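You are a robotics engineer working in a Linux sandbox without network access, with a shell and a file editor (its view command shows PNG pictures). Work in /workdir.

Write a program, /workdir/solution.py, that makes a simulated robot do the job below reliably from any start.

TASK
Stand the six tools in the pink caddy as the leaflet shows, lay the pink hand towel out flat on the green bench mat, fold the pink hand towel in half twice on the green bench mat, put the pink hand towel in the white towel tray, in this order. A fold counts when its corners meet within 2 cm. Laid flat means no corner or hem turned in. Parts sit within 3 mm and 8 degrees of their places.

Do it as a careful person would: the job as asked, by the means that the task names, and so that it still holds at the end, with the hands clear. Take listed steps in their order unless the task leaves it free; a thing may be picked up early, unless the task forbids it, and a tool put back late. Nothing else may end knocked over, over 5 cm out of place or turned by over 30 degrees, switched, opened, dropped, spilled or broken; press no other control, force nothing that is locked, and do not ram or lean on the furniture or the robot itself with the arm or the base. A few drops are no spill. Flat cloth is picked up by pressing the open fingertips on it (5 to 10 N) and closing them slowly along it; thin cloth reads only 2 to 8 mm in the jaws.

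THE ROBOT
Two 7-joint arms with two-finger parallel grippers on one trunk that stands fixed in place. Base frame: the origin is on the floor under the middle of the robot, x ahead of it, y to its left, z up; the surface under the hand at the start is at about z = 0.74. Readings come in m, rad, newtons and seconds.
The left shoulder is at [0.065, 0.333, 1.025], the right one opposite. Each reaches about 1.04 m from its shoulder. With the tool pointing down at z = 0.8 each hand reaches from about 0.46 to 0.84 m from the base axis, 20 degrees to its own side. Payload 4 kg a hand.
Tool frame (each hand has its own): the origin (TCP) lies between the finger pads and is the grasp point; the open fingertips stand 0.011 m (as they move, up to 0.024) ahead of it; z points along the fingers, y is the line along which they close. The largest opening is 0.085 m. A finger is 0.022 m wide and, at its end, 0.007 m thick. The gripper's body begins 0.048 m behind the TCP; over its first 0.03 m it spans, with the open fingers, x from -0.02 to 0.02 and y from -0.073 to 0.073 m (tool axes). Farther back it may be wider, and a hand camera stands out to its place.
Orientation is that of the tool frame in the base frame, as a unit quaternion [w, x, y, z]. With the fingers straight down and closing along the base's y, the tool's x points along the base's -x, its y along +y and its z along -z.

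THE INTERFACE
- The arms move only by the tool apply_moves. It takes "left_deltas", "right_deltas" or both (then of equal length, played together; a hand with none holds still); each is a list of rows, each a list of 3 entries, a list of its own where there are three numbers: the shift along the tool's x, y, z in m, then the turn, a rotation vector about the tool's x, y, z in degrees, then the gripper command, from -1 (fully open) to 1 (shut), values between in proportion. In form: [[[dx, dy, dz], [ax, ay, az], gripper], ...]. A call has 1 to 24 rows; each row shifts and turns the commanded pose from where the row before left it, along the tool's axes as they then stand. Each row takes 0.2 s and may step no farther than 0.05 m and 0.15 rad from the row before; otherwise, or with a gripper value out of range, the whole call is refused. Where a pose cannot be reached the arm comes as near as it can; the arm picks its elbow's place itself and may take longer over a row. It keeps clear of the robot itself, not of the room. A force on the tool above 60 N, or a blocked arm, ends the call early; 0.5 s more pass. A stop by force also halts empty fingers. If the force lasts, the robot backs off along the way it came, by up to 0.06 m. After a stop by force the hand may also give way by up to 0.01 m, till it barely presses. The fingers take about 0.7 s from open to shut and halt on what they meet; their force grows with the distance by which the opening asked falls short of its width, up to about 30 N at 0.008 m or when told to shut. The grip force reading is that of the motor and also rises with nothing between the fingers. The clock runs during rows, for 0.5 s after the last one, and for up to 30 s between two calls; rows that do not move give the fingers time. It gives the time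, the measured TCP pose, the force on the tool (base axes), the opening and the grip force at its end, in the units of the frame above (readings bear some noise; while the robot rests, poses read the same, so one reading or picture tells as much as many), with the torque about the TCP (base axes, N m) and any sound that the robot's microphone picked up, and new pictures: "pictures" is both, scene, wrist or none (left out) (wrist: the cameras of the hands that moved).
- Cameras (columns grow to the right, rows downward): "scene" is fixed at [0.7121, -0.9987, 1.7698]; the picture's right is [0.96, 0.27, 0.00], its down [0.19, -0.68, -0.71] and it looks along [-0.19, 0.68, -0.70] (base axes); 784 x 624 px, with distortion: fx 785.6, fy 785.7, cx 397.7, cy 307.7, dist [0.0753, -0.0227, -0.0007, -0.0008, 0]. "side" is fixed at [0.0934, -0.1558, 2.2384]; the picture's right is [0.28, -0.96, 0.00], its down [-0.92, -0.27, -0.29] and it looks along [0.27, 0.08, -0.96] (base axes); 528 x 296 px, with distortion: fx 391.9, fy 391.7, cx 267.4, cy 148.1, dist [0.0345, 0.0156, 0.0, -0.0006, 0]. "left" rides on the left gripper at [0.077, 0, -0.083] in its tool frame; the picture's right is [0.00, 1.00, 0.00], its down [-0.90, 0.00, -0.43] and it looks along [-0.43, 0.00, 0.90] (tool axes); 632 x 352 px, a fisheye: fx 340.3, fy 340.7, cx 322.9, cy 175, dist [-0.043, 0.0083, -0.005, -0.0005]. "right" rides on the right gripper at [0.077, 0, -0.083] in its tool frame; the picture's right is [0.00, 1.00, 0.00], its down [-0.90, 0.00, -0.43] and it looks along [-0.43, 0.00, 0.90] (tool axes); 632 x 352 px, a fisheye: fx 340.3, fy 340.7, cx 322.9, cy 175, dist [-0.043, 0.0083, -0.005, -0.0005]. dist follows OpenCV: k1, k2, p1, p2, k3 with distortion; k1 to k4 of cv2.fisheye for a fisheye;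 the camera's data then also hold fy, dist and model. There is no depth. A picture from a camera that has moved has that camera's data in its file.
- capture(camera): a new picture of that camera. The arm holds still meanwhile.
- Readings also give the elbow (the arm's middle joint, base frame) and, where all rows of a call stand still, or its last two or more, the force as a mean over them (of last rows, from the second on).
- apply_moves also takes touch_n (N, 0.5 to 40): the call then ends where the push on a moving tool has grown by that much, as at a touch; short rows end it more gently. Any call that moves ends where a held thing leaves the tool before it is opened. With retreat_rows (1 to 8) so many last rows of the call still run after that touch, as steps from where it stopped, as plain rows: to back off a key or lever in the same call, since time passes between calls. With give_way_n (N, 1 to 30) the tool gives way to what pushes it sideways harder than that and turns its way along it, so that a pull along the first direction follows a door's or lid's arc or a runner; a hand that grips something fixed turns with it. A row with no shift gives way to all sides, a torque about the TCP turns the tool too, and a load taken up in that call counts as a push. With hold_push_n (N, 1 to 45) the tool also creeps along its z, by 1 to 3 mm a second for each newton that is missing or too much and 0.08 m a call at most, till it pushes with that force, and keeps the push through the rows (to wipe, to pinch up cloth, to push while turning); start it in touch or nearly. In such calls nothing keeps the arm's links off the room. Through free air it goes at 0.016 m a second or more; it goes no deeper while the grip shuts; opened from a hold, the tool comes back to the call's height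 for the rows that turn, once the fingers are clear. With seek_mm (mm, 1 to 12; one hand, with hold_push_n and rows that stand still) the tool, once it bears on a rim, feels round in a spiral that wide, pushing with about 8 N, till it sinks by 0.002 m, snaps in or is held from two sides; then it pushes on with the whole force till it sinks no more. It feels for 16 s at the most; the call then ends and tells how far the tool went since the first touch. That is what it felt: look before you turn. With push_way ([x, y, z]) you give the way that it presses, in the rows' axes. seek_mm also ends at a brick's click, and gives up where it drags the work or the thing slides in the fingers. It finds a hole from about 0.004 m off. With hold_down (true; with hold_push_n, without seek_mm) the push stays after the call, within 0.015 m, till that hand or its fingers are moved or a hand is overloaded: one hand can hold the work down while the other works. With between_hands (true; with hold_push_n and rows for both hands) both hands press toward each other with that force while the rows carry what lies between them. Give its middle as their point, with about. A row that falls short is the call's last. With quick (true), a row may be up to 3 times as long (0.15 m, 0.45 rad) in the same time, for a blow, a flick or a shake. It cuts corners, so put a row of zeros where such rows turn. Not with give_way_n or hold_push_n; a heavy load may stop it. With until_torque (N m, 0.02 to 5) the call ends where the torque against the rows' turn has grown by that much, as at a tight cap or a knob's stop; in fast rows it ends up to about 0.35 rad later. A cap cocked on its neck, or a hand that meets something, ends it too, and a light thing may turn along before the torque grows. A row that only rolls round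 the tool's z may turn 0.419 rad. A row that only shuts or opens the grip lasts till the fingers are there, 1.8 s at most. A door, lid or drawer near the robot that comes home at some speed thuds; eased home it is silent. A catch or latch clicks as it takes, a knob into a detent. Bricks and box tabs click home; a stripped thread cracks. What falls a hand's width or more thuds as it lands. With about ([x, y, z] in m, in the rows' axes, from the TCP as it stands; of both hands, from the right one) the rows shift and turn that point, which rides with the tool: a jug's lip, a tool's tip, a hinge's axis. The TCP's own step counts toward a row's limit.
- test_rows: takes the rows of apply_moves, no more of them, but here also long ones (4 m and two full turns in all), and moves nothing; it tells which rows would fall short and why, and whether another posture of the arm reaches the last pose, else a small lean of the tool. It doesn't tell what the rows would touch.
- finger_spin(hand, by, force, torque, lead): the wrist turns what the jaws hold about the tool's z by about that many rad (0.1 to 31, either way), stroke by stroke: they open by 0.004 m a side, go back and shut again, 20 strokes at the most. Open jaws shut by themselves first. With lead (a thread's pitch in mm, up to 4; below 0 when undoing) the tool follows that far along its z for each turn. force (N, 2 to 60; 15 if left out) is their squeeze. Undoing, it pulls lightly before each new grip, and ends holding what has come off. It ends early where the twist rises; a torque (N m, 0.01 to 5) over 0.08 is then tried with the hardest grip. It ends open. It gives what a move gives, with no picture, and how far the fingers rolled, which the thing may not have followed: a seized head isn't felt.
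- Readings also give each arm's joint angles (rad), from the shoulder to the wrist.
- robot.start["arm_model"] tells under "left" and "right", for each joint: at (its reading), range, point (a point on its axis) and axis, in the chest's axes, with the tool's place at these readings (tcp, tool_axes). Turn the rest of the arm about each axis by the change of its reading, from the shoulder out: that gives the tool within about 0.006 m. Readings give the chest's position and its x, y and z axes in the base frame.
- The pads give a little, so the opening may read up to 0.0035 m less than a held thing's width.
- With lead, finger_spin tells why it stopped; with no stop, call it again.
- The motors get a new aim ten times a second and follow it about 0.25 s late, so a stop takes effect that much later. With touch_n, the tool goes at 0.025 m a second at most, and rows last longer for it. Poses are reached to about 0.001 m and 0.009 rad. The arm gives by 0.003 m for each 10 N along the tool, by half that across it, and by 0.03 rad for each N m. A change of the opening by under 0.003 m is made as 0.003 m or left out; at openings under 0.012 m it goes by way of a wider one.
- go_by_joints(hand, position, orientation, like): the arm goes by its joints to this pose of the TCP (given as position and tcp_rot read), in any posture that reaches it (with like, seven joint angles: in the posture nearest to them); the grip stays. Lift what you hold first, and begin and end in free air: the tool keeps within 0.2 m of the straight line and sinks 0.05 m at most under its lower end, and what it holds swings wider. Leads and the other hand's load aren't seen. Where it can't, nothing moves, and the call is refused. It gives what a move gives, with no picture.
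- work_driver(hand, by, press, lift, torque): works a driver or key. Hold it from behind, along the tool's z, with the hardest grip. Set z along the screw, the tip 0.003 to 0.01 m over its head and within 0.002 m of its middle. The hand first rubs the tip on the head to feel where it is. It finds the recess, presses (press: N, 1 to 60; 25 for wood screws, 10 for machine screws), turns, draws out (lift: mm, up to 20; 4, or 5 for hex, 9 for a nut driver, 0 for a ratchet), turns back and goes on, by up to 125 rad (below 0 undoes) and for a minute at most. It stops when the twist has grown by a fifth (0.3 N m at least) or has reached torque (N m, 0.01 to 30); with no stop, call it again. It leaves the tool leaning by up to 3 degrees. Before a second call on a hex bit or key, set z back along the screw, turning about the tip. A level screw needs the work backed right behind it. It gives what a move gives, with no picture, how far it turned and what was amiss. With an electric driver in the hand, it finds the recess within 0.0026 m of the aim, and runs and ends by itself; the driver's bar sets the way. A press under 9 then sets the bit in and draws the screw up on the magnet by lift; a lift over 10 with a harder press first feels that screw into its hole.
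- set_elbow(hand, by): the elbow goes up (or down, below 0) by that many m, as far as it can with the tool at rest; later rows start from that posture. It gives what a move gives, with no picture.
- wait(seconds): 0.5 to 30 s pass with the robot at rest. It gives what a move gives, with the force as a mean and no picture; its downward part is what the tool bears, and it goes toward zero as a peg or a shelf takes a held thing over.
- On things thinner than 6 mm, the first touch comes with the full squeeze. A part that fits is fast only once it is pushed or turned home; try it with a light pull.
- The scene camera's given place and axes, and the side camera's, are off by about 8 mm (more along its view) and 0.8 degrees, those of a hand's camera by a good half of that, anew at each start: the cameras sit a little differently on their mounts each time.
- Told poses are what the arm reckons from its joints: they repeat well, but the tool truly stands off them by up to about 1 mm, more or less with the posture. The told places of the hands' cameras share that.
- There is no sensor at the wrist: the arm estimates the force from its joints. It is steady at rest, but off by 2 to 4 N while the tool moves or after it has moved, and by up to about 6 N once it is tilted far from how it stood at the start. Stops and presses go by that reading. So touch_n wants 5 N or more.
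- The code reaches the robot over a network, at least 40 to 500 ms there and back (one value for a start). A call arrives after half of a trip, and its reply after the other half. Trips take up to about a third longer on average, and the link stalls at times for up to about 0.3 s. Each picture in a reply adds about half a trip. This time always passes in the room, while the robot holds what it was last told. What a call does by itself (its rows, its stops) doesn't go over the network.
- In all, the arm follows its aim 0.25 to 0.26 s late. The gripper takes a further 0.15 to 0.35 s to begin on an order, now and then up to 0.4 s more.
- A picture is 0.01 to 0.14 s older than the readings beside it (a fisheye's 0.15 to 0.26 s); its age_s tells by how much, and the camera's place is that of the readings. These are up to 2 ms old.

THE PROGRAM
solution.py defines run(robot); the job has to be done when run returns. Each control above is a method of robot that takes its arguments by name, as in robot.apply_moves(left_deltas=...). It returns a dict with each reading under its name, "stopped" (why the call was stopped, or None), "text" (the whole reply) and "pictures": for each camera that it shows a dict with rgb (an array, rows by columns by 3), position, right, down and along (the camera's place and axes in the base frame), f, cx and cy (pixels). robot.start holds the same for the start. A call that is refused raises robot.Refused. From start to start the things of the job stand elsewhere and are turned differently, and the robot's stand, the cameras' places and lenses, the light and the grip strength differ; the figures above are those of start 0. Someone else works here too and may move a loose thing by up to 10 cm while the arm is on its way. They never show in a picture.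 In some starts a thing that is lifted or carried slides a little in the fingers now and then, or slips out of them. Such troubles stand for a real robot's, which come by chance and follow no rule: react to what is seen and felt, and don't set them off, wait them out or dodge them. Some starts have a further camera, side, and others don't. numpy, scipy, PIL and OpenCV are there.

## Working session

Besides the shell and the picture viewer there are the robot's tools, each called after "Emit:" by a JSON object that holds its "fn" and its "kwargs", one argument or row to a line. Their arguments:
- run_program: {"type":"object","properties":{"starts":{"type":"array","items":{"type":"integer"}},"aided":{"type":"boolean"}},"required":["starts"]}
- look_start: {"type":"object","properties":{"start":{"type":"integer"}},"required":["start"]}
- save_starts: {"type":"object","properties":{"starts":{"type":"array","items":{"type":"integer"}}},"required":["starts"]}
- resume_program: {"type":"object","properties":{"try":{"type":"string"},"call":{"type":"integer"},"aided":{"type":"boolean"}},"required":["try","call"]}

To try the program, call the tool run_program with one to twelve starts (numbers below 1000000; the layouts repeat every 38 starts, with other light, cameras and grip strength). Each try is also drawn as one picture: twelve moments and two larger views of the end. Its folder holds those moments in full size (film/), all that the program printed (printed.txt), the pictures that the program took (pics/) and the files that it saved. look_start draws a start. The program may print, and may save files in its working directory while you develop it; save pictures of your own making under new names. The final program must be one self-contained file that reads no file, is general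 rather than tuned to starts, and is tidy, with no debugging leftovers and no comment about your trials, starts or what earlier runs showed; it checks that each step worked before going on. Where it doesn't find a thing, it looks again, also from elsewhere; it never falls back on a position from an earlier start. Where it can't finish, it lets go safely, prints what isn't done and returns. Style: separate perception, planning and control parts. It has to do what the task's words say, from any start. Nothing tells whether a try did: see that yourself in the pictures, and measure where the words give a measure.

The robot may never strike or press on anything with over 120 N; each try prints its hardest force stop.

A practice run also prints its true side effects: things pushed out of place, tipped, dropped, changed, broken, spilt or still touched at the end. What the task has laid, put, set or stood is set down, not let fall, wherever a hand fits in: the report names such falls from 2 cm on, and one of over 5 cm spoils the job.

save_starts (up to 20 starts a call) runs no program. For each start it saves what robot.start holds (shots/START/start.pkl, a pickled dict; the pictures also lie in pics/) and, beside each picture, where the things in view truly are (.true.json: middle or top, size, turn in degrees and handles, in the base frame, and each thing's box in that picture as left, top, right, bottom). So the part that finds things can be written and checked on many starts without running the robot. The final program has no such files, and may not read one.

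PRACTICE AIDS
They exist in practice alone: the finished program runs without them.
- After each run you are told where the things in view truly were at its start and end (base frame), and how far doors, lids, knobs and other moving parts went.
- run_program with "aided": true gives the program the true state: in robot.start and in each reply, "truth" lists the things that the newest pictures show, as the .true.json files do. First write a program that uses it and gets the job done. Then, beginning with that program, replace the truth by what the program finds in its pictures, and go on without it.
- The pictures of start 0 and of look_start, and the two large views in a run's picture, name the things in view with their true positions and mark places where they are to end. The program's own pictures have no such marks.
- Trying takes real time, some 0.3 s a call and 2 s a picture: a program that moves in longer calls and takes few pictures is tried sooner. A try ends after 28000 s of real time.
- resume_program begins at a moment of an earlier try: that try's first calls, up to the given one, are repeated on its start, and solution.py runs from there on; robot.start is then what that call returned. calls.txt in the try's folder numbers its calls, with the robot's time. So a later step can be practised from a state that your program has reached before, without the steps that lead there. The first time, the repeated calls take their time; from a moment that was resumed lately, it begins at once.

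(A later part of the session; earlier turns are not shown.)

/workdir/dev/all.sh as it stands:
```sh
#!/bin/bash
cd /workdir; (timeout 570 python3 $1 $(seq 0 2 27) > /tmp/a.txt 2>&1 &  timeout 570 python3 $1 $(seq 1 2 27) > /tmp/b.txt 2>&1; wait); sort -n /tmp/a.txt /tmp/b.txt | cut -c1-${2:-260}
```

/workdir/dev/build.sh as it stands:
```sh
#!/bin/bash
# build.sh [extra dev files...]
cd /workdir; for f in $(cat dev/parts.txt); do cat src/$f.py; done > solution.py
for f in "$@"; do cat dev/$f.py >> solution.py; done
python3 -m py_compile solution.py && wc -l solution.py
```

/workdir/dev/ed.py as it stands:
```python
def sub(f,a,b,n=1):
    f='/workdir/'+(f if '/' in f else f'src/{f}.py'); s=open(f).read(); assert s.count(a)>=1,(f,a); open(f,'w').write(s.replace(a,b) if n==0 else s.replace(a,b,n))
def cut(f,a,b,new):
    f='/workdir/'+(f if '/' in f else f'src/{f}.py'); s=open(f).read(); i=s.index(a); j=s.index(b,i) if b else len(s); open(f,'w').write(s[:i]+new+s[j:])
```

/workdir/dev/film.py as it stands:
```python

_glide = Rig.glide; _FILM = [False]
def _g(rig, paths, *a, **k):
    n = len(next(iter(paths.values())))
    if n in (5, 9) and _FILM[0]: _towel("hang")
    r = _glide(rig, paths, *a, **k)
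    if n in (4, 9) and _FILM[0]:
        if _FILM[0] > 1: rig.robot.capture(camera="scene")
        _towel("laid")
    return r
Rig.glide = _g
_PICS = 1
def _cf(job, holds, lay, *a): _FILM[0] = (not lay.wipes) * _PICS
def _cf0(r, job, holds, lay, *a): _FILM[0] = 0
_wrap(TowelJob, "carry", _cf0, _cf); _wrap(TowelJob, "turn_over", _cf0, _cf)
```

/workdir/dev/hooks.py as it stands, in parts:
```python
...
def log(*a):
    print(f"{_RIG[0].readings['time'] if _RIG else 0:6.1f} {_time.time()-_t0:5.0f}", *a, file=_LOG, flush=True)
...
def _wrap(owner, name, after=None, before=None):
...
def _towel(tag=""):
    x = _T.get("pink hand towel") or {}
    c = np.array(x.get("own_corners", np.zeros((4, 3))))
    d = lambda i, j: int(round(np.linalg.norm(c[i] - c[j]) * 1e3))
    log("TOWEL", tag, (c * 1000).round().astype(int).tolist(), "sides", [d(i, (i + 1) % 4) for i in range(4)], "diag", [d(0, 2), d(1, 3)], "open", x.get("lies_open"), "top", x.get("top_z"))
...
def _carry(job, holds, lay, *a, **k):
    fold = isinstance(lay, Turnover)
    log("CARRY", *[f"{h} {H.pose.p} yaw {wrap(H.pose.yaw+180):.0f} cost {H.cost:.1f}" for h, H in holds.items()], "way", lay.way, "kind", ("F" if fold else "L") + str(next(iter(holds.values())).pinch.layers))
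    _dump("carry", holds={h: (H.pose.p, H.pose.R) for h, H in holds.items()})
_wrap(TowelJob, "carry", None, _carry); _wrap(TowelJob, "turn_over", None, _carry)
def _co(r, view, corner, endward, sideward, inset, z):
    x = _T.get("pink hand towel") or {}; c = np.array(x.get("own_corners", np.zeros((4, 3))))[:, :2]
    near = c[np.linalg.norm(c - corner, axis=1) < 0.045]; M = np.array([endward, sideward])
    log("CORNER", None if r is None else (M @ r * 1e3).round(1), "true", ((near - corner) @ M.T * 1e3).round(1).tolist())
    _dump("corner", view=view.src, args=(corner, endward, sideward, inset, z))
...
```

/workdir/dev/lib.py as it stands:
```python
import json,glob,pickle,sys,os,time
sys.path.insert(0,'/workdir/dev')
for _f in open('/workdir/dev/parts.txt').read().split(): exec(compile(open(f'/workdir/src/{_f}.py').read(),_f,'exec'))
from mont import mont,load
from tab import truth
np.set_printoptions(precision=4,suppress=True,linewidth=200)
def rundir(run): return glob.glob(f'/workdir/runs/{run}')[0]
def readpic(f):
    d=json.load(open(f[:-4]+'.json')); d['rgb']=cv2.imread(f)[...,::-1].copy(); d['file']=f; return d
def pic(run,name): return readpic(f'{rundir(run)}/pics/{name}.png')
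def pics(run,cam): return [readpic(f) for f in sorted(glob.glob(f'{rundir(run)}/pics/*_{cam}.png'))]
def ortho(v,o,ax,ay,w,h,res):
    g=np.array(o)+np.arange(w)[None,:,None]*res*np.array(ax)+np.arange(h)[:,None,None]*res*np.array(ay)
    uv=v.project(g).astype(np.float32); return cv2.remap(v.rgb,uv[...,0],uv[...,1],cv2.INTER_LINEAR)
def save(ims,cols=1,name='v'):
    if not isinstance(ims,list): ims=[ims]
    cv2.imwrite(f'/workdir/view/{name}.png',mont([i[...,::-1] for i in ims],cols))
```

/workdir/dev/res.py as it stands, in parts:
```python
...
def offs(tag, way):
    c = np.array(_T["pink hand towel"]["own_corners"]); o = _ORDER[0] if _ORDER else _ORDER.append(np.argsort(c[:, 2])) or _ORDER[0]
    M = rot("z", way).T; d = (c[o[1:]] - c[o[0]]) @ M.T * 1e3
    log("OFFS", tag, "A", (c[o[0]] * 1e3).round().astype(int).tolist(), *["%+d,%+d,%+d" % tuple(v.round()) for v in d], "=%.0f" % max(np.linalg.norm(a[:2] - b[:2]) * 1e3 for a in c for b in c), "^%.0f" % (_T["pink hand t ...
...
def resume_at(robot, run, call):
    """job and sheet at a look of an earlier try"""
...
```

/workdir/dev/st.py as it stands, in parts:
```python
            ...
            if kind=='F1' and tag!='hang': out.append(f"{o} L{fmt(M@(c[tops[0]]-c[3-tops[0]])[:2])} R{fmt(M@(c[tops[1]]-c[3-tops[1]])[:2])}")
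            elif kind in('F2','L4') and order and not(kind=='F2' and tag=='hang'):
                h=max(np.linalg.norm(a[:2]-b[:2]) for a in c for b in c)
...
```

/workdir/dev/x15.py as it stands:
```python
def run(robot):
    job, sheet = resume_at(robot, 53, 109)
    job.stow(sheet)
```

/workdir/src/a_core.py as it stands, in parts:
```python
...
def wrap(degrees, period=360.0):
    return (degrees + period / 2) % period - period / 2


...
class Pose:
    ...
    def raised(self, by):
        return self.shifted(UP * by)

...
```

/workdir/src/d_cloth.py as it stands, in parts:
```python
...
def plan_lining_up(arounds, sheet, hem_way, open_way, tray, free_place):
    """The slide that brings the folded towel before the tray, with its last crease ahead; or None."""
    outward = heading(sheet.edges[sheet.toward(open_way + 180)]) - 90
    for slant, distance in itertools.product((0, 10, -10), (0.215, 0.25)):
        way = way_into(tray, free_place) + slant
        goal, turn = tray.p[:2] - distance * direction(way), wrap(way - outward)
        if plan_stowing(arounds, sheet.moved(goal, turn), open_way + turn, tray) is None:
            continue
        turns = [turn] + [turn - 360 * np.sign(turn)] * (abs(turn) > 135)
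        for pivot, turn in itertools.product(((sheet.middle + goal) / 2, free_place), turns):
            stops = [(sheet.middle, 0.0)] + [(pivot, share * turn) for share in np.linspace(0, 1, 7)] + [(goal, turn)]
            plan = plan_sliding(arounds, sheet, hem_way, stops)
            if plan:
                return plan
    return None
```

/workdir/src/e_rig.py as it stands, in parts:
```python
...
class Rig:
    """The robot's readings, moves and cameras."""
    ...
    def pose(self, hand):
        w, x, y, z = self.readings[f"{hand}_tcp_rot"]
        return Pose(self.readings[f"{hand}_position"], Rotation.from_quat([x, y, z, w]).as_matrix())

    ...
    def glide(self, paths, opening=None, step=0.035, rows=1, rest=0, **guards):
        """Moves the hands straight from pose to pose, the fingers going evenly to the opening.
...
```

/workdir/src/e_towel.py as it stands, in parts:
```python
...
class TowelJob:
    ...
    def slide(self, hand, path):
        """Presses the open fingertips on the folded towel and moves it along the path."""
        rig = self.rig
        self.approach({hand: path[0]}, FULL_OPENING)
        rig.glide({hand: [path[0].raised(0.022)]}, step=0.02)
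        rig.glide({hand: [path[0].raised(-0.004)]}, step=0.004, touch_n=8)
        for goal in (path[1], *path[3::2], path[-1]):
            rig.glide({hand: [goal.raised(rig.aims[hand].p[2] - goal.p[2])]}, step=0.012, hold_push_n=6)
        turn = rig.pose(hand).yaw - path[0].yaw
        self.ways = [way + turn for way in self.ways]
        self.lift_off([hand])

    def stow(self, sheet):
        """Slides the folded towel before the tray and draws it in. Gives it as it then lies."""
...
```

```bash
cd /workdir; python3 - <<'EOF'
exec(open('/workdir/dev/ed.py').read())
sub('d_cloth','turns = [turn] + [turn - 360 * np.sign(turn)] * (abs(turn) > 135)','turns = [turn] if abs(turn) < 120 else [turn, turn - 360 * np.sign(turn)]')
EOF
dev/build.sh; dev/all.sh dev/t12.py
```

```text
2521 solution.py
  out+=[f"{hand[0]} turn {turn:.0f} len {sum(np.linalg.norm(a.p-b.p) for a,b in zip(path,path[1:])):.2f} pitch {np.degrees(np.arccos(-path[0].R[2,2])):.0f} {t3-t2:.0f}s",desc(p3)+f" lean {p3[1].lean} slant {wrap(p3[1].way-W[TRAY].yaw,180):.0f}"]
  out+=[f"{hand[0]} turn {turn:.0f} len {sum(np.linalg.norm(a.p-b.p) for a,b in zip(path,path[1:])):.2f} pitch {np.degrees(np.arccos(-path[0].R[2,2])):.0f} {t3-t2:.0f}s",desc(p3)+f" lean {p3[1].lean} slant {wrap(p3[1].way-W[TRAY].yaw,180):.0f}"]
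/workdir/dev/t12.py:21: RuntimeWarning: invalid value encountered in arccos
/workdir/dev/t12.py:21: RuntimeWarning: invalid value encountered in arccos
0 [ 0.49 -0.07] l90c0.0 r90c0.0 w0 d0.00 x0.55 | r-180c0.0 w90 d0.00 | r turn -10 len 0.13 pitch 0 0s | r170c0.0 w-100 lean 38 slant -0 2s
1 [ 0.64 -0.12] l90c0.0 r90c0.0 w-0 d0.06 x0.64 | r180c0.0 w90 d0.00 | r turn -20 len 0.16 pitch 0 0s | r-20c0.0 w-110 lean 38 slant 0 7s
2 [ 0.64 -0.02] l90c0.0 r90c0.0 w-0 d0.03 x0.67 | r180c0.0 w90 d0.00 | r turn -4 len 0.20 pitch 0 0s | r176c0.0 w-94 lean 38 slant -0 4s
3 [ 0.64 -0.12] l90c0.0 r90c0.0 w-0 d0.03 x0.67 | r180c0.0 w90 d0.00 | r turn -25 len 0.19 pitch 0 0s | r-25c0.0 w-115 lean 20 slant -0 3s
4 [0.54 0.03] l90c0.0 r90c0.0 w0 d0.00 x0.60 | r-180c0.0 w90 d0.00 | r turn -8 len 0.14 pitch 0 0s | r-8c0.0 w-98 lean 38 slant -0 4s
5 [ 0.69 -0.07] l90c0.0 r90c0.0 w-0 d0.09 x0.66 | r180c0.0 w90 d0.00 | r turn -1 len 0.12 pitch nan 0s | r179c0.0 w-91 lean 38 slant 0 4s
6 [ 0.64 -0.12] l90c0.0 r90c0.0 w-0 d0.03 x0.67 | r-180c0.0 w90 d0.00 | r turn -1 len 0.16 pitch 0 0s | r179c0.0 w-91 lean 38 slant 0 3s
7 [0.64 0.08] l90c0.0 r90c0.0 w0 d0.03 x0.67 | r180c0.0 w90 d0.00 | r turn -8 len 0.17 pitch 12 1s | r-8c0.0 w-98 lean 20 slant -0 4s
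8 [ 0.54 -0.02] r-90c0.0 l-90c0.0 w180 d0.00 x0.44 | r180c0.0 w90 d0.00 | r turn 22 len 0.18 pitch 0 0s | r-158c0.0 w-68 lean 38 slant 0 2s
9 [0.64 0.08] l90c0.0 r90c0.0 w0 d0.03 x0.67 | l178c0.6 w90 d0.00 | l turn -1 len 0.19 pitch 0 0s | r179c0.0 w-91 lean 38 slant 0 4s
10 [ 0.54 -0.02] r-90c0.0 l-90c0.0 w180 d0.00 x0.44 | r180c0.0 w90 d0.00 | r turn 10 len 0.19 pitch 0 0s | r-170c0.0 w-80 lean 38 slant -0 2s
11 [ 0.59 -0.07] l87c0.0 r87c0.0 w-3 d0.00 x0.65 | r177c0.0 w87 d0.00 | r turn -20 len 0.16 pitch 0 0s | r-23c0.0 w-113 lean 38 slant 0 5s
12 [0.54 0.18] r-92c1.2 l-90c0.0 w-180 d0.00 x0.44 | r-180c0.0 w90 d0.00 | r turn 7 len 0.14 pitch 0 0s | r7c0.0 w-83 lean 38 slant 0 2s
13 [ 0.59 -0.07] l87c0.0 r87c0.0 w-3 d0.12 x0.53 | r177c0.0 w87 d0.00 | r turn 31 len 0.16 pitch 0 0s | r-152c0.0 w-62 lean 38 slant 0 6s
14 [ 0.54 -0.02] r-90c0.0 l-90c0.0 w180 d0.00 x0.44 | r180c0.0 w90 d0.00 | r turn 12 len 0.15 pitch 0 0s | r-168c0.0 w-78 lean 38 slant 0 3s
15 [ 0.69 -0.07] l90c0.0 r90c0.0 w0 d0.12 x0.63 | r-180c0.0 w90 d0.00 | r turn 23 len 0.15 pitch 0 0s | r-157c0.0 w-67 lean 38 slant -0 5s
16 [0.59 0.03] r-91c0.6 l-89c0.6 w-180 d0.00 x0.49 | r180c0.0 w90 d0.00 | r turn 12 len 0.19 pitch 0 0s | r-168c0.0 w-78 lean 38 slant -0 2s
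17 [ 0.64 -0.02] l90c0.0 r90c0.0 w-0 d0.03 x0.67 | r180c0.0 w90 d0.00 | r turn -13 len 0.15 pitch 0 0s | r-13c0.0 w-103 lean 38 slant 0 3s
18 [ 0.64 -0.07] l93c0.0 r93c0.0 w3 d0.06 x0.64 | r-177c0.0 w93 d0.00 | r turn 25 len 0.21 pitch nan 0s | r-152c0.0 w-62 lean 38 slant -0 5s
19 [ 0.59 -0.07] r-90c0.0 l-88c1.2 w180 d0.00 x0.49 | r-180c0.0 w90 d0.00 | r turn -27 len 0.31 pitch 0 0s | r-27c0.0 w-117 lean 30 slant -0 2s
20 [ 0.44 -0.12] l-91c0.6 r-92c1.2 w-0 d0.00 x0.50 | r-180c0.0 w90 d0.00 | r turn 28 len 0.26 pitch 0 0s | r-152c0.0 w-62 lean 38 slant 0 2s
21 [0.59 0.03] r-92c1.2 l-89c0.6 w-180 d0.00 x0.49 | r180c0.0 w90 d0.00 | r turn -25 len 0.24 pitch nan 0s | r-25c0.0 w-115 lean 38 slant -0 2s
22 [ 0.64 -0.07] l87c0.0 r87c0.0 w-3 d0.06 x0.64 | r177c0.0 w87 d0.00 | r turn -22 len 0.17 pitch 0 0s | r-25c0.0 w-115 lean 38 slant 0 6s
23 [0.49 0.13] l92c1.2 r91c0.6 w-0 d0.00 x0.55 | r180c0.0 w90 d0.00 | r turn 14 len 0.23 pitch 0 0s | r-166c0.0 w-76 lean 38 slant -0 2s
24 [ 0.54 -0.12] l90c0.0 r90c0.0 w-0 d0.00 x0.60 | r0c0.0 w-90 d0.00 | r turn -174 len 0.16 pitch 0 0s | r-174c0.0 w-84 lean 38 slant -0 13s
25 [ 0.54 -0.02] r-90c0.0 l-90c0.0 w180 d0.00 x0.44 | r180c0.0 w90 d0.00 | r turn -22 len 0.27 pitch 0 0s | r-22c0.0 w-112 lean 38 slant 0 2s
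26 [ 0.49 -0.07] l94c0.6 r93c0.0 w3 d0.00 x0.55 | r-177c0.0 w93 d0.04 | r turn -31 len 0.12 pitch 0 0s | r-28c0.0 w-118 lean 38 slant -0 3s
27 [0.49 0.03] l91c0.6 r90c0.0 w-0 d0.00 x0.55 | r180c0.0 w90 d0.00 | r turn -14 len 0.13 pitch 0 0s | r-14c0.0 w-104 lean 38 slant 0 2s
```

```bash
cd /workdir; python3 - <<'EOF'
exec(open('/workdir/dev/ed.py').read())
sub('e_towel','''        for goal in (path[1], *path[3::2], path[-1]):
            rig.glide({hand: [goal.raised(rig.aims[hand].p[2] - goal.p[2])]}, step=0.012, hold_push_n=6)
''','''        sunk = path[0].p[2] - rig.aims[hand].p[2]
        rig.glide({hand: [pose.raised(-sunk) for pose in path[1:]]}, step=0.012, hold_push_n=6)
''')
sub('dev/hooks.py','''def _co(r,''','''_wrap(TowelJob, "slide", None, lambda job, hand, path: log("CARRY", hand, "way", job.ways[1] + wrap(path[-1].yaw - path[0].yaw), "kind S4"))
def _co(r,''')
sub('dev/hooks.py','''"way", lay.way, "kind"''','''"way", lay.way + 180 * isinstance(lay, Stowing), "kind"''')
sub('dev/st.py',"kind in('F2','L4')","kind in('F2','L4','S4')")
open('/workdir/dev/film.py','w').write('''
_glide = Rig.glide; _FILM = [False]
def _g(rig, paths, *a, **k):
    n = len(next(iter(paths.values())))
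    if n == 5 and _FILM[0]: _towel("hang")
    r = _glide(rig, paths, *a, **k)
    if n == 4 and _FILM[0]: _towel("laid")
    return r
Rig.glide = _g
def _cf(job, holds, lay, *a): _FILM[0] = 1
def _cf0(r, job, holds, lay, *a): _FILM[0] = 0
_wrap(TowelJob, "turn_over", _cf0, _cf)
''')
open('/workdir/dev/x15.py','w').write('''def run(robot):
    job, sheet = resume_at(robot, 53, 109); offs("0", job.ways[1])
    _wrap(TowelJob, "look", lambda r, job, *a: offs("look", job.ways[1]))
    job.stow(sheet)
''')
EOF
dev/build.sh hooks film res x15
```

```text
2683 solution.py
```

Emit:
{"fn": "resume_program", "kwargs": {
  "try": "053_start62",
  "call": 109,
  "aided": true
}}

```text
start 62: the program ran to its end; ended at 433 s after 33 calls; force stops 0; side effects: none; picture: runs/063_start62/film.png
truly, at the start (base frame, m): manicure caddy middle [0.573, 0.343, 0.76], turned 90.0 degrees; almond oil bottle middle [0.352, 0.248, 0.78], turned 87.0 degrees; shine block middle [0.413, 0.123, 0.789], turned -94.0 degrees; glass nail file middle [0.416, 0.163, 0.806], turned -94.0 degrees; dusting brush middle [0.466, 0.127, 0.789], turned -142.0 degrees; corrector pen middle [0.423, 0.245, 0.8], turned -94.0 degrees; balm stick middle [0.424, 0.285, 0.781], turned -94.0 degrees; pink hand towel middle [0.46, -0.14, 0.759], its own corners [[0.454, -0.104, 0.743], [0.386, -0.21, 0.743], [0.575, -0.218, 0.759], [0.589, -0.026, 0.744]], 40% lying open; green bench mat top [0.538, -0.12, 0.74], turned -90.0 degrees; towel tray top [0.507, -0.337, 0.744], turned -84.0 degrees; left manicure caddy parts board middle [0.42, 0.225, 0.752], turned -94.0 degrees; white towel tray middle [0.507, -0.337, 0.755], turned -84.0 degrees; manicure caddy leaflet middle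 [0.875, -0.037, 0.873], turned -74.0 degrees
truly, at the end (base frame, m): manicure caddy middle [0.573, 0.343, 0.76], turned 90.0 degrees; almond oil bottle middle [0.352, 0.248, 0.78], turned 87.0 degrees; shine block middle [0.413, 0.123, 0.789], turned -94.0 degrees; glass nail file middle [0.416, 0.163, 0.806], turned -94.0 degrees; dusting brush middle [0.466, 0.127, 0.789], turned -142.0 degrees; corrector pen middle [0.423, 0.245, 0.8], turned -94.0 degrees; balm stick middle [0.424, 0.285, 0.781], turned -94.0 degrees; pink hand towel middle [0.509, -0.348, 0.756], its own corners [[0.43, -0.276, 0.757], [0.421, -0.285, 0.75], [0.413, -0.304, 0.747], [0.435, -0.285, 0.764]], 27% lying open; green bench mat top [0.538, -0.12, 0.74], turned -90.0 degrees; towel tray top [0.507, -0.34, 0.744], turned -84.0 degrees; left manicure caddy parts board middle [0.42, 0.225, 0.752], turned -94.0 degrees; white towel tray middle [0.507, -0.34, 0.755], turned -84.0 degrees
```

```bash
cd /workdir; grep -v "^.*route gap" runs/063_start62/log.txt | cut -c1-230 | tail -52
```

```text
   0.0     1 keys True
 348.1     1 ways [0.058869205294191936, -90.55086042251716]
 348.1     1 TOWEL look [[676, -196, 754], [688, -188, 746], [692, -177, 743], [675, -189, 760]] sides [16, 12, 27, 9] diag [27, 19] open 0.27 top 0.774
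 348.1     1 OFFS 0 A [692, -177, 743] +11,-4,+3 +19,-16,+11 +12,-17,+17 =25 ^34
 348.1     3 tray [ 0.5095 -0.34    0.74  ] yaw -84.0 z [0. 0. 1.] {'name': 'towel tray', 'top': [0.507, -0.34, 0.744], 'size': [0.209, 0.259], 'yaw': -84.0}
 348.1     3 CARRY right way -264.54084957034183 kind S4
 352.3     8   #1 apply 1  | r [0.455, -0.4499, 1.0401] e=[0. 0. 0.] [0. 0. 0.] F=[0.2, 0.8, -0.1] w=0.0848 gf=0.1  
 356.9    14   #2 go_by   | l [0.4551, 0.2107, 1.0404] e=[0.1 0.7 0.4] [-0.1 -0.  -0.1] F=[-0.4, -1.5, -2.0] w=0.0853 gf=0.1  
 360.4    18   #3 go_by   | r [0.6015, -0.1181, 0.9306] e=[-0.1  0.4 -0.4] [0.2 0.1 0.1] F=[1.5, -1.5, -0.9] w=0.0848 gf=0.1  
 362.3    20   #4 apply 5  | r [0.6021, -0.1182, 0.8232] e=[0.5 0.3 0.2] [0.2 0.1 0.2] F=[0.2, 0.4, -1.5] w=0.0848 gf=0.0  
 363.6    22   #5 apply 2  | r [0.6012, -0.1186, 0.784] e=[-0.4 -0.1 -1. ] [0.2 0.1 0.2] F=[1.0, -1.0, 0.2] w=0.0848 gf=0.1  
 365.9    29   #6 apply 7 {'touch_n': 8} | r [0.6024, -0.1182, 0.7635] e=[0. 0. 0.] [0. 0. 0.] F=[0.2, -2.3, 7.0] w=0.0856 gf=1.0  
 371.6    61   #7 apply 24 {'hold_push_n': 6} | r [0.5198, -0.0651, 0.7628] e=[-0.2 -0.1 -0.7] [ 0.1  0.3 -0.3] F=[1.2, -0.3, 6.5] w=0.086 gf=1.7  
 375.4    83   #8 apply 15 {'hold_push_n': 6} | r [0.4882, -0.125, 0.7624] e=[ 1.2  1.2 -1.1] [ 0.6 -0.1 -0.3] F=[3.2, 3.9, 4.8] w=0.0868 gf=1.9  
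 376.9    89   #9 apply 3  | r [0.4858, -0.1268, 0.8184] e=[0. 0. 0.] [0. 0. 0.] F=[1.4, -1.0, -2.9] w=0.0848 gf=0.0  
 378.8    92   #10 apply 4  | r [0.4857, -0.1267, 0.9123] e=[-0.1  0.1  0.3] [ 0.   0.  -0.2] F=[1.3, -0.6, -3.1] w=0.0848 gf=0.1  
 385.0   100   #11 go_by   | r [0.4547, -0.4495, 1.0398] e=[-0.3  0.5 -0.2] [ 0.2 -0.   0.1] F=[1.4, 0.7, -2.6] w=0.0848 gf=0.1  
 388.9   105   #12 go_by   | l [0.3717, -0.2326, 1.1307] e=[-0.4  0.5  0.1] [0.1 0.2 0.1] F=[-0.9, -0.9, -2.9] w=0.0853 gf=0.1  
 388.9   107   #13 capture left
 388.9   107 TOWEL look [[398, -61, 754], [389, -70, 746], [386, -84, 743], [404, -67, 760]] sides [15, 15, 30, 10] diag [28, 21] open 0.28 top 0.77
 388.9   107 SHEET [[382, -62], [418, -206], [586, -177], [572, -41]] sides [148. 170. 137. 191.] dent 9.2 blunt [15.  3.  6.  7.] area 0.256
 388.9   107 OFFS look A [386, -84, 743] +14,-4,+3 +22,-14,+11 +15,-20,+17 =26 ^30
 388.9   108 tray [ 0.507 -0.34   0.74 ] yaw -84.0 z [0. 0. 1.] {'name': 'towel tray', 'top': [0.507, -0.34, 0.744], 'size': [0.209, 0.259], 'yaw': -84.0}
 388.9   108 CARRY right [ 0.4989 -0.1734  0.764 ] yaw -170 cost 0.0 way 99.6846435485272 kind L4
 392.8   112   #14 apply 1  | r [0.4549, -0.4499, 1.0404] e=[-0.1  0.1  0.4] [ 0.2 -0.   0.1] F=[1.0, -0.1, -2.8] w=0.06 gf=0.1  
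 396.6   117   #15 go_by   | l [0.4554, 0.2108, 1.04] e=[0.4 0.8 0. ] [-0.2 -0.1 -0.2] F=[2.5, -1.4, -0.7] w=0.0853 gf=0.1  
 399.2   121   #16 go_by   | r [0.4988, -0.173, 0.9307] e=[-0.1  0.4 -0.3] [ 0.   0.1 -0. ] F=[1.1, -2.4, -1.6] w=0.06 gf=0.0  
 401.1   123   #17 apply 5  | r [0.4981, -0.1737, 0.823] e=[-0.8 -0.3 -1. ] [0.  0.1 0.1] F=[1.6, -0.4, 0.0] w=0.06 gf=0.1  
 402.6   125   #18 apply 3  | r [0.499, -0.1736, 0.7776] e=[ 0.1 -0.2 -0.4] [0.  0.1 0.1] F=[1.5, 0.1, -0.1] w=0.06 gf=0.1  
 404.4   131   #19 apply 5 {'touch_n': 10} | r [0.4994, -0.1732, 0.7648] e=[0.5 0.2 2.8] [0.  0.3 0.1] F=[0.9, -1.0, 6.8] w=0.0604 gf=1.3  
 406.3   139   #20 apply 5 {'hold_push_n': 8} | r [0.4994, -0.1734, 0.7646] e=[ 0.5 -0.   2.6] [ 0.   0.4 -0. ] F=[1.6, -1.4, 8.1] w=0.0608 gf=1.6  
 410.5   163   #21 apply 5 {'hold_push_n': 8} | r [0.5011, -0.1709, 0.7715] e=[0. 0. 0.] [0. 0. 0.] F=[-0.2, 3.1, 11.0] w=0.0188 gf=20.7  
 412.4   173   #22 apply 5  | r [0.5001, -0.1725, 0.7751] e=[0. 0. 0.] [0. 0. 0.] F=[1.8, 1.8, 2.8] w=0.0176 gf=18.5  
 414.9   187   #23 apply 8  | r [0.485, -0.2157, 0.8268] e=[-0.7 -0.7 -2.1] [-0.1 -0.6 -0.2] F=[1.1, 1.6, -1.7] w=0.01 gf=20.6  
 417.9   204   #24 apply 11  | r [0.5118, -0.3758, 0.7906] e=[-1.1 -1.  -0.9] [-0.7 -0.3 -0.3] F=[0.1, -0.3, -2.0] w=0.01 gf=20.3  
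 420.8   218   #25 apply 4  | r [0.5116, -0.3763, 0.7899] e=[-1.3 -1.5 -1.6] [-0.6 -0.3 -0.2] F=[0.4, -1.2, -1.8] w=0.0348 gf=0.1  
 422.1   223   #26 apply 2  | r [0.5136, -0.3902, 0.7943] e=[-1.9 -0.7 -1.2] [-0.4 -0.4 -0.2] F=[0.2, 0.2, -2.1] w=0.0348 gf=0.0  
 423.6   229   #27 apply 3  | r [0.516, -0.4023, 0.814] e=[-1.5 -0.9 -1.5] [-0.5 -0.4 -0.2] F=[-0.3, -0.4, -4.1] w=0.0348 gf=0.1  
 425.1   230   #28 apply 3  | r [0.5162, -0.4021, 0.8744] e=[-1.3 -0.7 -1.1] [-0.6 -0.3 -0.2] F=[1.3, -0.5, -1.9] w=0.0348 gf=0.0  
 426.1   232   #29 apply 1  | l [0.4548, 0.21, 1.0401] e=[-0.2 -0.   0.1] [-0.1  0.1 -0.1] F=[0.8, -1.6, -2.4] w=0.0853 gf=0.1  
 427.6   233   #30 apply 3  | r [0.5157, -0.4022, 0.9274] e=[-0.6 -0.1 -0.9] [-0.3 -0.1 -0. ] F=[0.4, -0.3, -1.6] w=0.0348 gf=0.1  
 429.5   235   #31 apply 1  | r [0.5157, -0.4024, 0.927] e=[-0.6 -0.3 -1.3] [-0.3 -0.2 -0.1] F=[0.4, -0.3, -1.3] w=0.0853 gf=0.1  
 432.1   238   #32 go_by   | r [0.5209, -0.34, 1.1477] e=[-0.6  0.   0.6] [-0.1  0.1 -0. ] F=[0.2, -0.8, -3.5] w=0.0853 gf=0.0  
 432.1   240   #33 capture right
 432.1   240 TOWEL look [[430, -276, 757], [421, -285, 750], [413, -304, 747], [435, -285, 764]] sides [15, 21, 34, 12] diag [34, 20] open 0.27 top 0.778
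 432.1   240 SHEET [[430, -427], [601, -413], [608, -283], [422, -279]] sides [171. 130. 186. 148.] dent 6.8 blunt [ 3.  3.  9. 10.] area 0.248
 432.1   240 OFFS look A [413, -304, 747] +18,-10,+3 +26,-20,+10 +17,-24,+17 =33 ^38
 432.1   240 VERDICT est11
```

View /workdir/runs/063_start62/film.png

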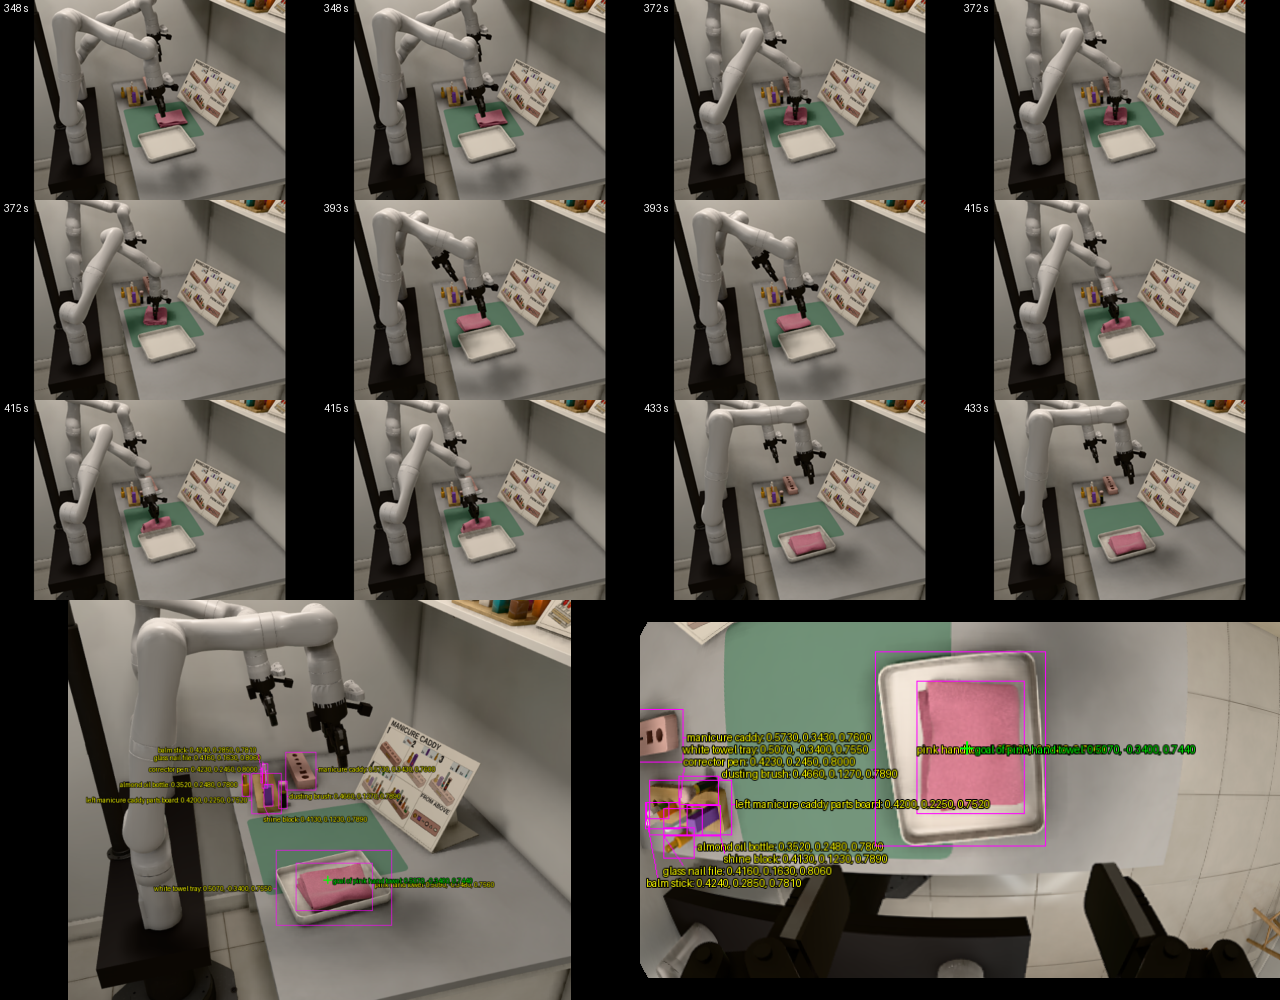

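```bash
cd /workdir; cat dev/x14.py | head -30; cat dev/pk.py; python3 dev/st.py '053_*'
```

```text
def peek(job, point, way, elevation, dist, off_axis=40):
    pitch = -(90 - elevation) + off_axis
    R = hand_axes(way + 180, pitch); ray = R @ rot("y", -off_axis) @ UP
    pose = Pose(at_height(point, BENCH_Z + 0.01) - ray * dist - R @ CAMERA_ON_HAND, R)
    for hand in HANDS[::-1]:
        around = job.bench.around(hand); q = around.arm.posture(pose); load = {gripper(FULL_OPENING): ORIGIN}
        if q is None or min(around.gap(pose, load, q), around.leaflet_gap(pose, load) + 0.02) < 0.005: continue
        try:
            job.bench.park(other(hand)); job.bench.rise(hand); job.rig.set_fingers([hand], FULL_OPENING, rest=0)
            job.bench.travel(hand, pose); v = job.rig.look(hand)
        except Setback: continue
        _dump("peek", view=v.src, point=point, way=way, elevation=elevation, ways=job.ways); job.bench.rise(hand); return v
def close_up(job, sheet, corner, eye):
    job.bench.park(other(eye))
    for yaw in (180, 90, 270):
        v = job.bench.look_at(eye, corner, yaw, 0.25, 8)
        if v is not None:
            return _dump("close", view=v.src, corner=corner, ways=job.ways, outline=sheet.outline, far=job.view.src)
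def inspect(job, sheet, eye):
    hem, opn = job.ways
    corner = sheet.corners[(sheet.corners @ (direction(hem) + direction(opn))).argmax()]
    job.is_neat(sheet); close_up(job, sheet, corner, eye); peek(job, corner, opn, 45, 0.24)
_START = int(__import__("os").path.basename(__import__("os").getcwd()).split("start")[1].split("_")[0])
def variant(k):
    Setting.offset, Setting.sweep, Setting.shape = [(0.04, 0.07, (1, 1, 0.5, 0.2, 0.05, 0)), (0.04, 0.075, (1, 1, 0.75, 0.35, 0.1, 0)), (0.05, 0.085, (1, 1, 0.55, 0.25, 0.05, 0))][(_START + k) % 3]
    log("VERDICT v%d" % ((_START + k) % 3))
def _stow(self, sheet):
    if len(self.ways) < 2: raise Setback("no second fold")
    inspect(self, sheet, "left")
    for k in range(3):
# pk.py kind half run...: zoomed close-ups with the true corners marked
import sys,glob,pickle,cv2,numpy as np
sys.path.insert(0,'/workdir/dev')
from lib import *
ims=[]; h=int(sys.argv[2])
for d in sys.argv[3:]:
 for kind in sys.argv[1].split(','):
  for f in sorted(glob.glob(f'/workdir/runs/{d}/d*_{kind}.pkl')):
    D=pickle.load(open(f,'rb')); v=View(*D['view'][:3]); c=np.array(D['truth']['pink hand towel']['own_corners'])
    px=v.project(c); m=px.mean(axis=0); S=320/(2*h)
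    if h>70: m=(m+v.project(np.array(D['truth']['pink hand towel']['centre'])))/2
    M=np.array([[S,0,160-S*m[0]],[0,S,160-S*m[1]]]); im=cv2.warpAffine(v.rgb[...,::-1],M,(320,320),flags=cv2.INTER_CUBIC)
    for p,k in zip(px@M[:,:2].T+M[:,2],np.argsort(np.argsort(c[:,2]))): cv2.circle(im,tuple(np.round(p).astype(int)),2,[(255,0,0),(0,255,0),(0,255,255),(255,255,255)][k],-1)
    cv2.putText(im,f.split('start')[1][:7],(5,20),0,.5,(0,255,255),1); ims.append(im)
cv2.imwrite('/workdir/view/v.png',mont(ims,4))
4 0.4 |w-3 g4/7 0.91 |w177 g4/4 1.0 |F1 w-3 g2/6 0.53 L+7,-12 R-5,-9 |F2 w-94 g7 0.27 +9,-4 +12,-7 +4,-9 =14 ^37 <est13>
12 0.34 |w0 g7/4 0.95 |w180 g4/5 1.0 |F1 w180 g7/3 0.52 L-4,-11 R-11,-5 |F2 w91 g13 0.28 +5,-11 +5,-15 -4,-9 =16 ^44 <est10>
38 0.44 |w0 g4/5 1.0 |F1 w0 g6/9 g4/5 0.5 L-14,+4 R+19,+18 |F2 w92 0.5 |F2 w92 0.5 <notfolded 1>
44 0.38 |w0 g7/8 0.93 |w180 g4/4 1.0 |F1 w-1 SLIP g2/2 0.5 L-9,+6 R+18,+13 |F2 w92 g6 0.26 +5,+7 +19,+4 +7,+19 =20 ^35 <est13>
51 0.4 |w177 g4/12 0.6 |w177 g4/14 0.79 |w177 g4/8 0.85 |w177 g4/10 0.87 |w177 g4/10 0.86 |w177 g4/8 0.88 |w177 g4/11 0.86 |w177 g5/11 0.86 [the towel does not lie flat]
54 0.44 |w0 g4/10 0.93 |w180 g4/4 1.0 |F1 w-1 g4/4 0.51 L-2,+3 R+9,+15 |F2 w89 g10 0.27 +3,+1 +10,+6 -5,+18 =19 ^39 <est14>
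57 0.47 |w0 g5/5 0.99 |w180 g4/5 1.0 |F1 w178 g2/3 0.52 L+0,-12 R-9,-8 |F2 w88 g7 0.27 +8,-8 +11,-11 +9,-12 =16 ^34 <est0>
58 0.4 |w0 g5/8 0.72 |w180 g4/8 0.77 |w0 g5/8 SLIP 0.77 |w0 g4/9 0.77 |w0 g5/9 0.77 |w0 g5/7 0.78 |w0 g5/7 SLIP 0.77 |w0 g4/7 0.78 [the towel does not lie flat]
61 0.37 |w0 g7/6 0.93 |w180 g5/5 1.0 |F1 w-2 g4/3 0.52 L+1,+3 R+5,+4 |F2 w90 g12 0.27 +3,-1 +10,+2 -7,+4 =17 ^33 <est16>
62 0.4 |w0 g6/6 0.99 |w180 g4/5 1.0 |F1 w0 g4/3 0.53 L+8,-13 R-6,-11 |F2 w-91 g8 0.27 +11,-4 +19,-16 +12,-17 =25 ^34 <est16>
64 0.45 |w0 g4/9 0.92 |w180 g4/4 1.0 |F1 w0 g2/3 0.53 L-5,+7 R+4,+10 |F2 w92 g7 0.28 +6,+4 +9,+9 -2,+9 =13 ^32 <est14>
65 0.42 |w0 g5/7 0.91 |w180 g4/5 1.0 |F1 w0 g3/3 0.52 L-10,+9 R+4,+12 |F2 w91 g7 0.28 +10,+10 +17,+5 +7,+6 =18 ^33 <est14>
```

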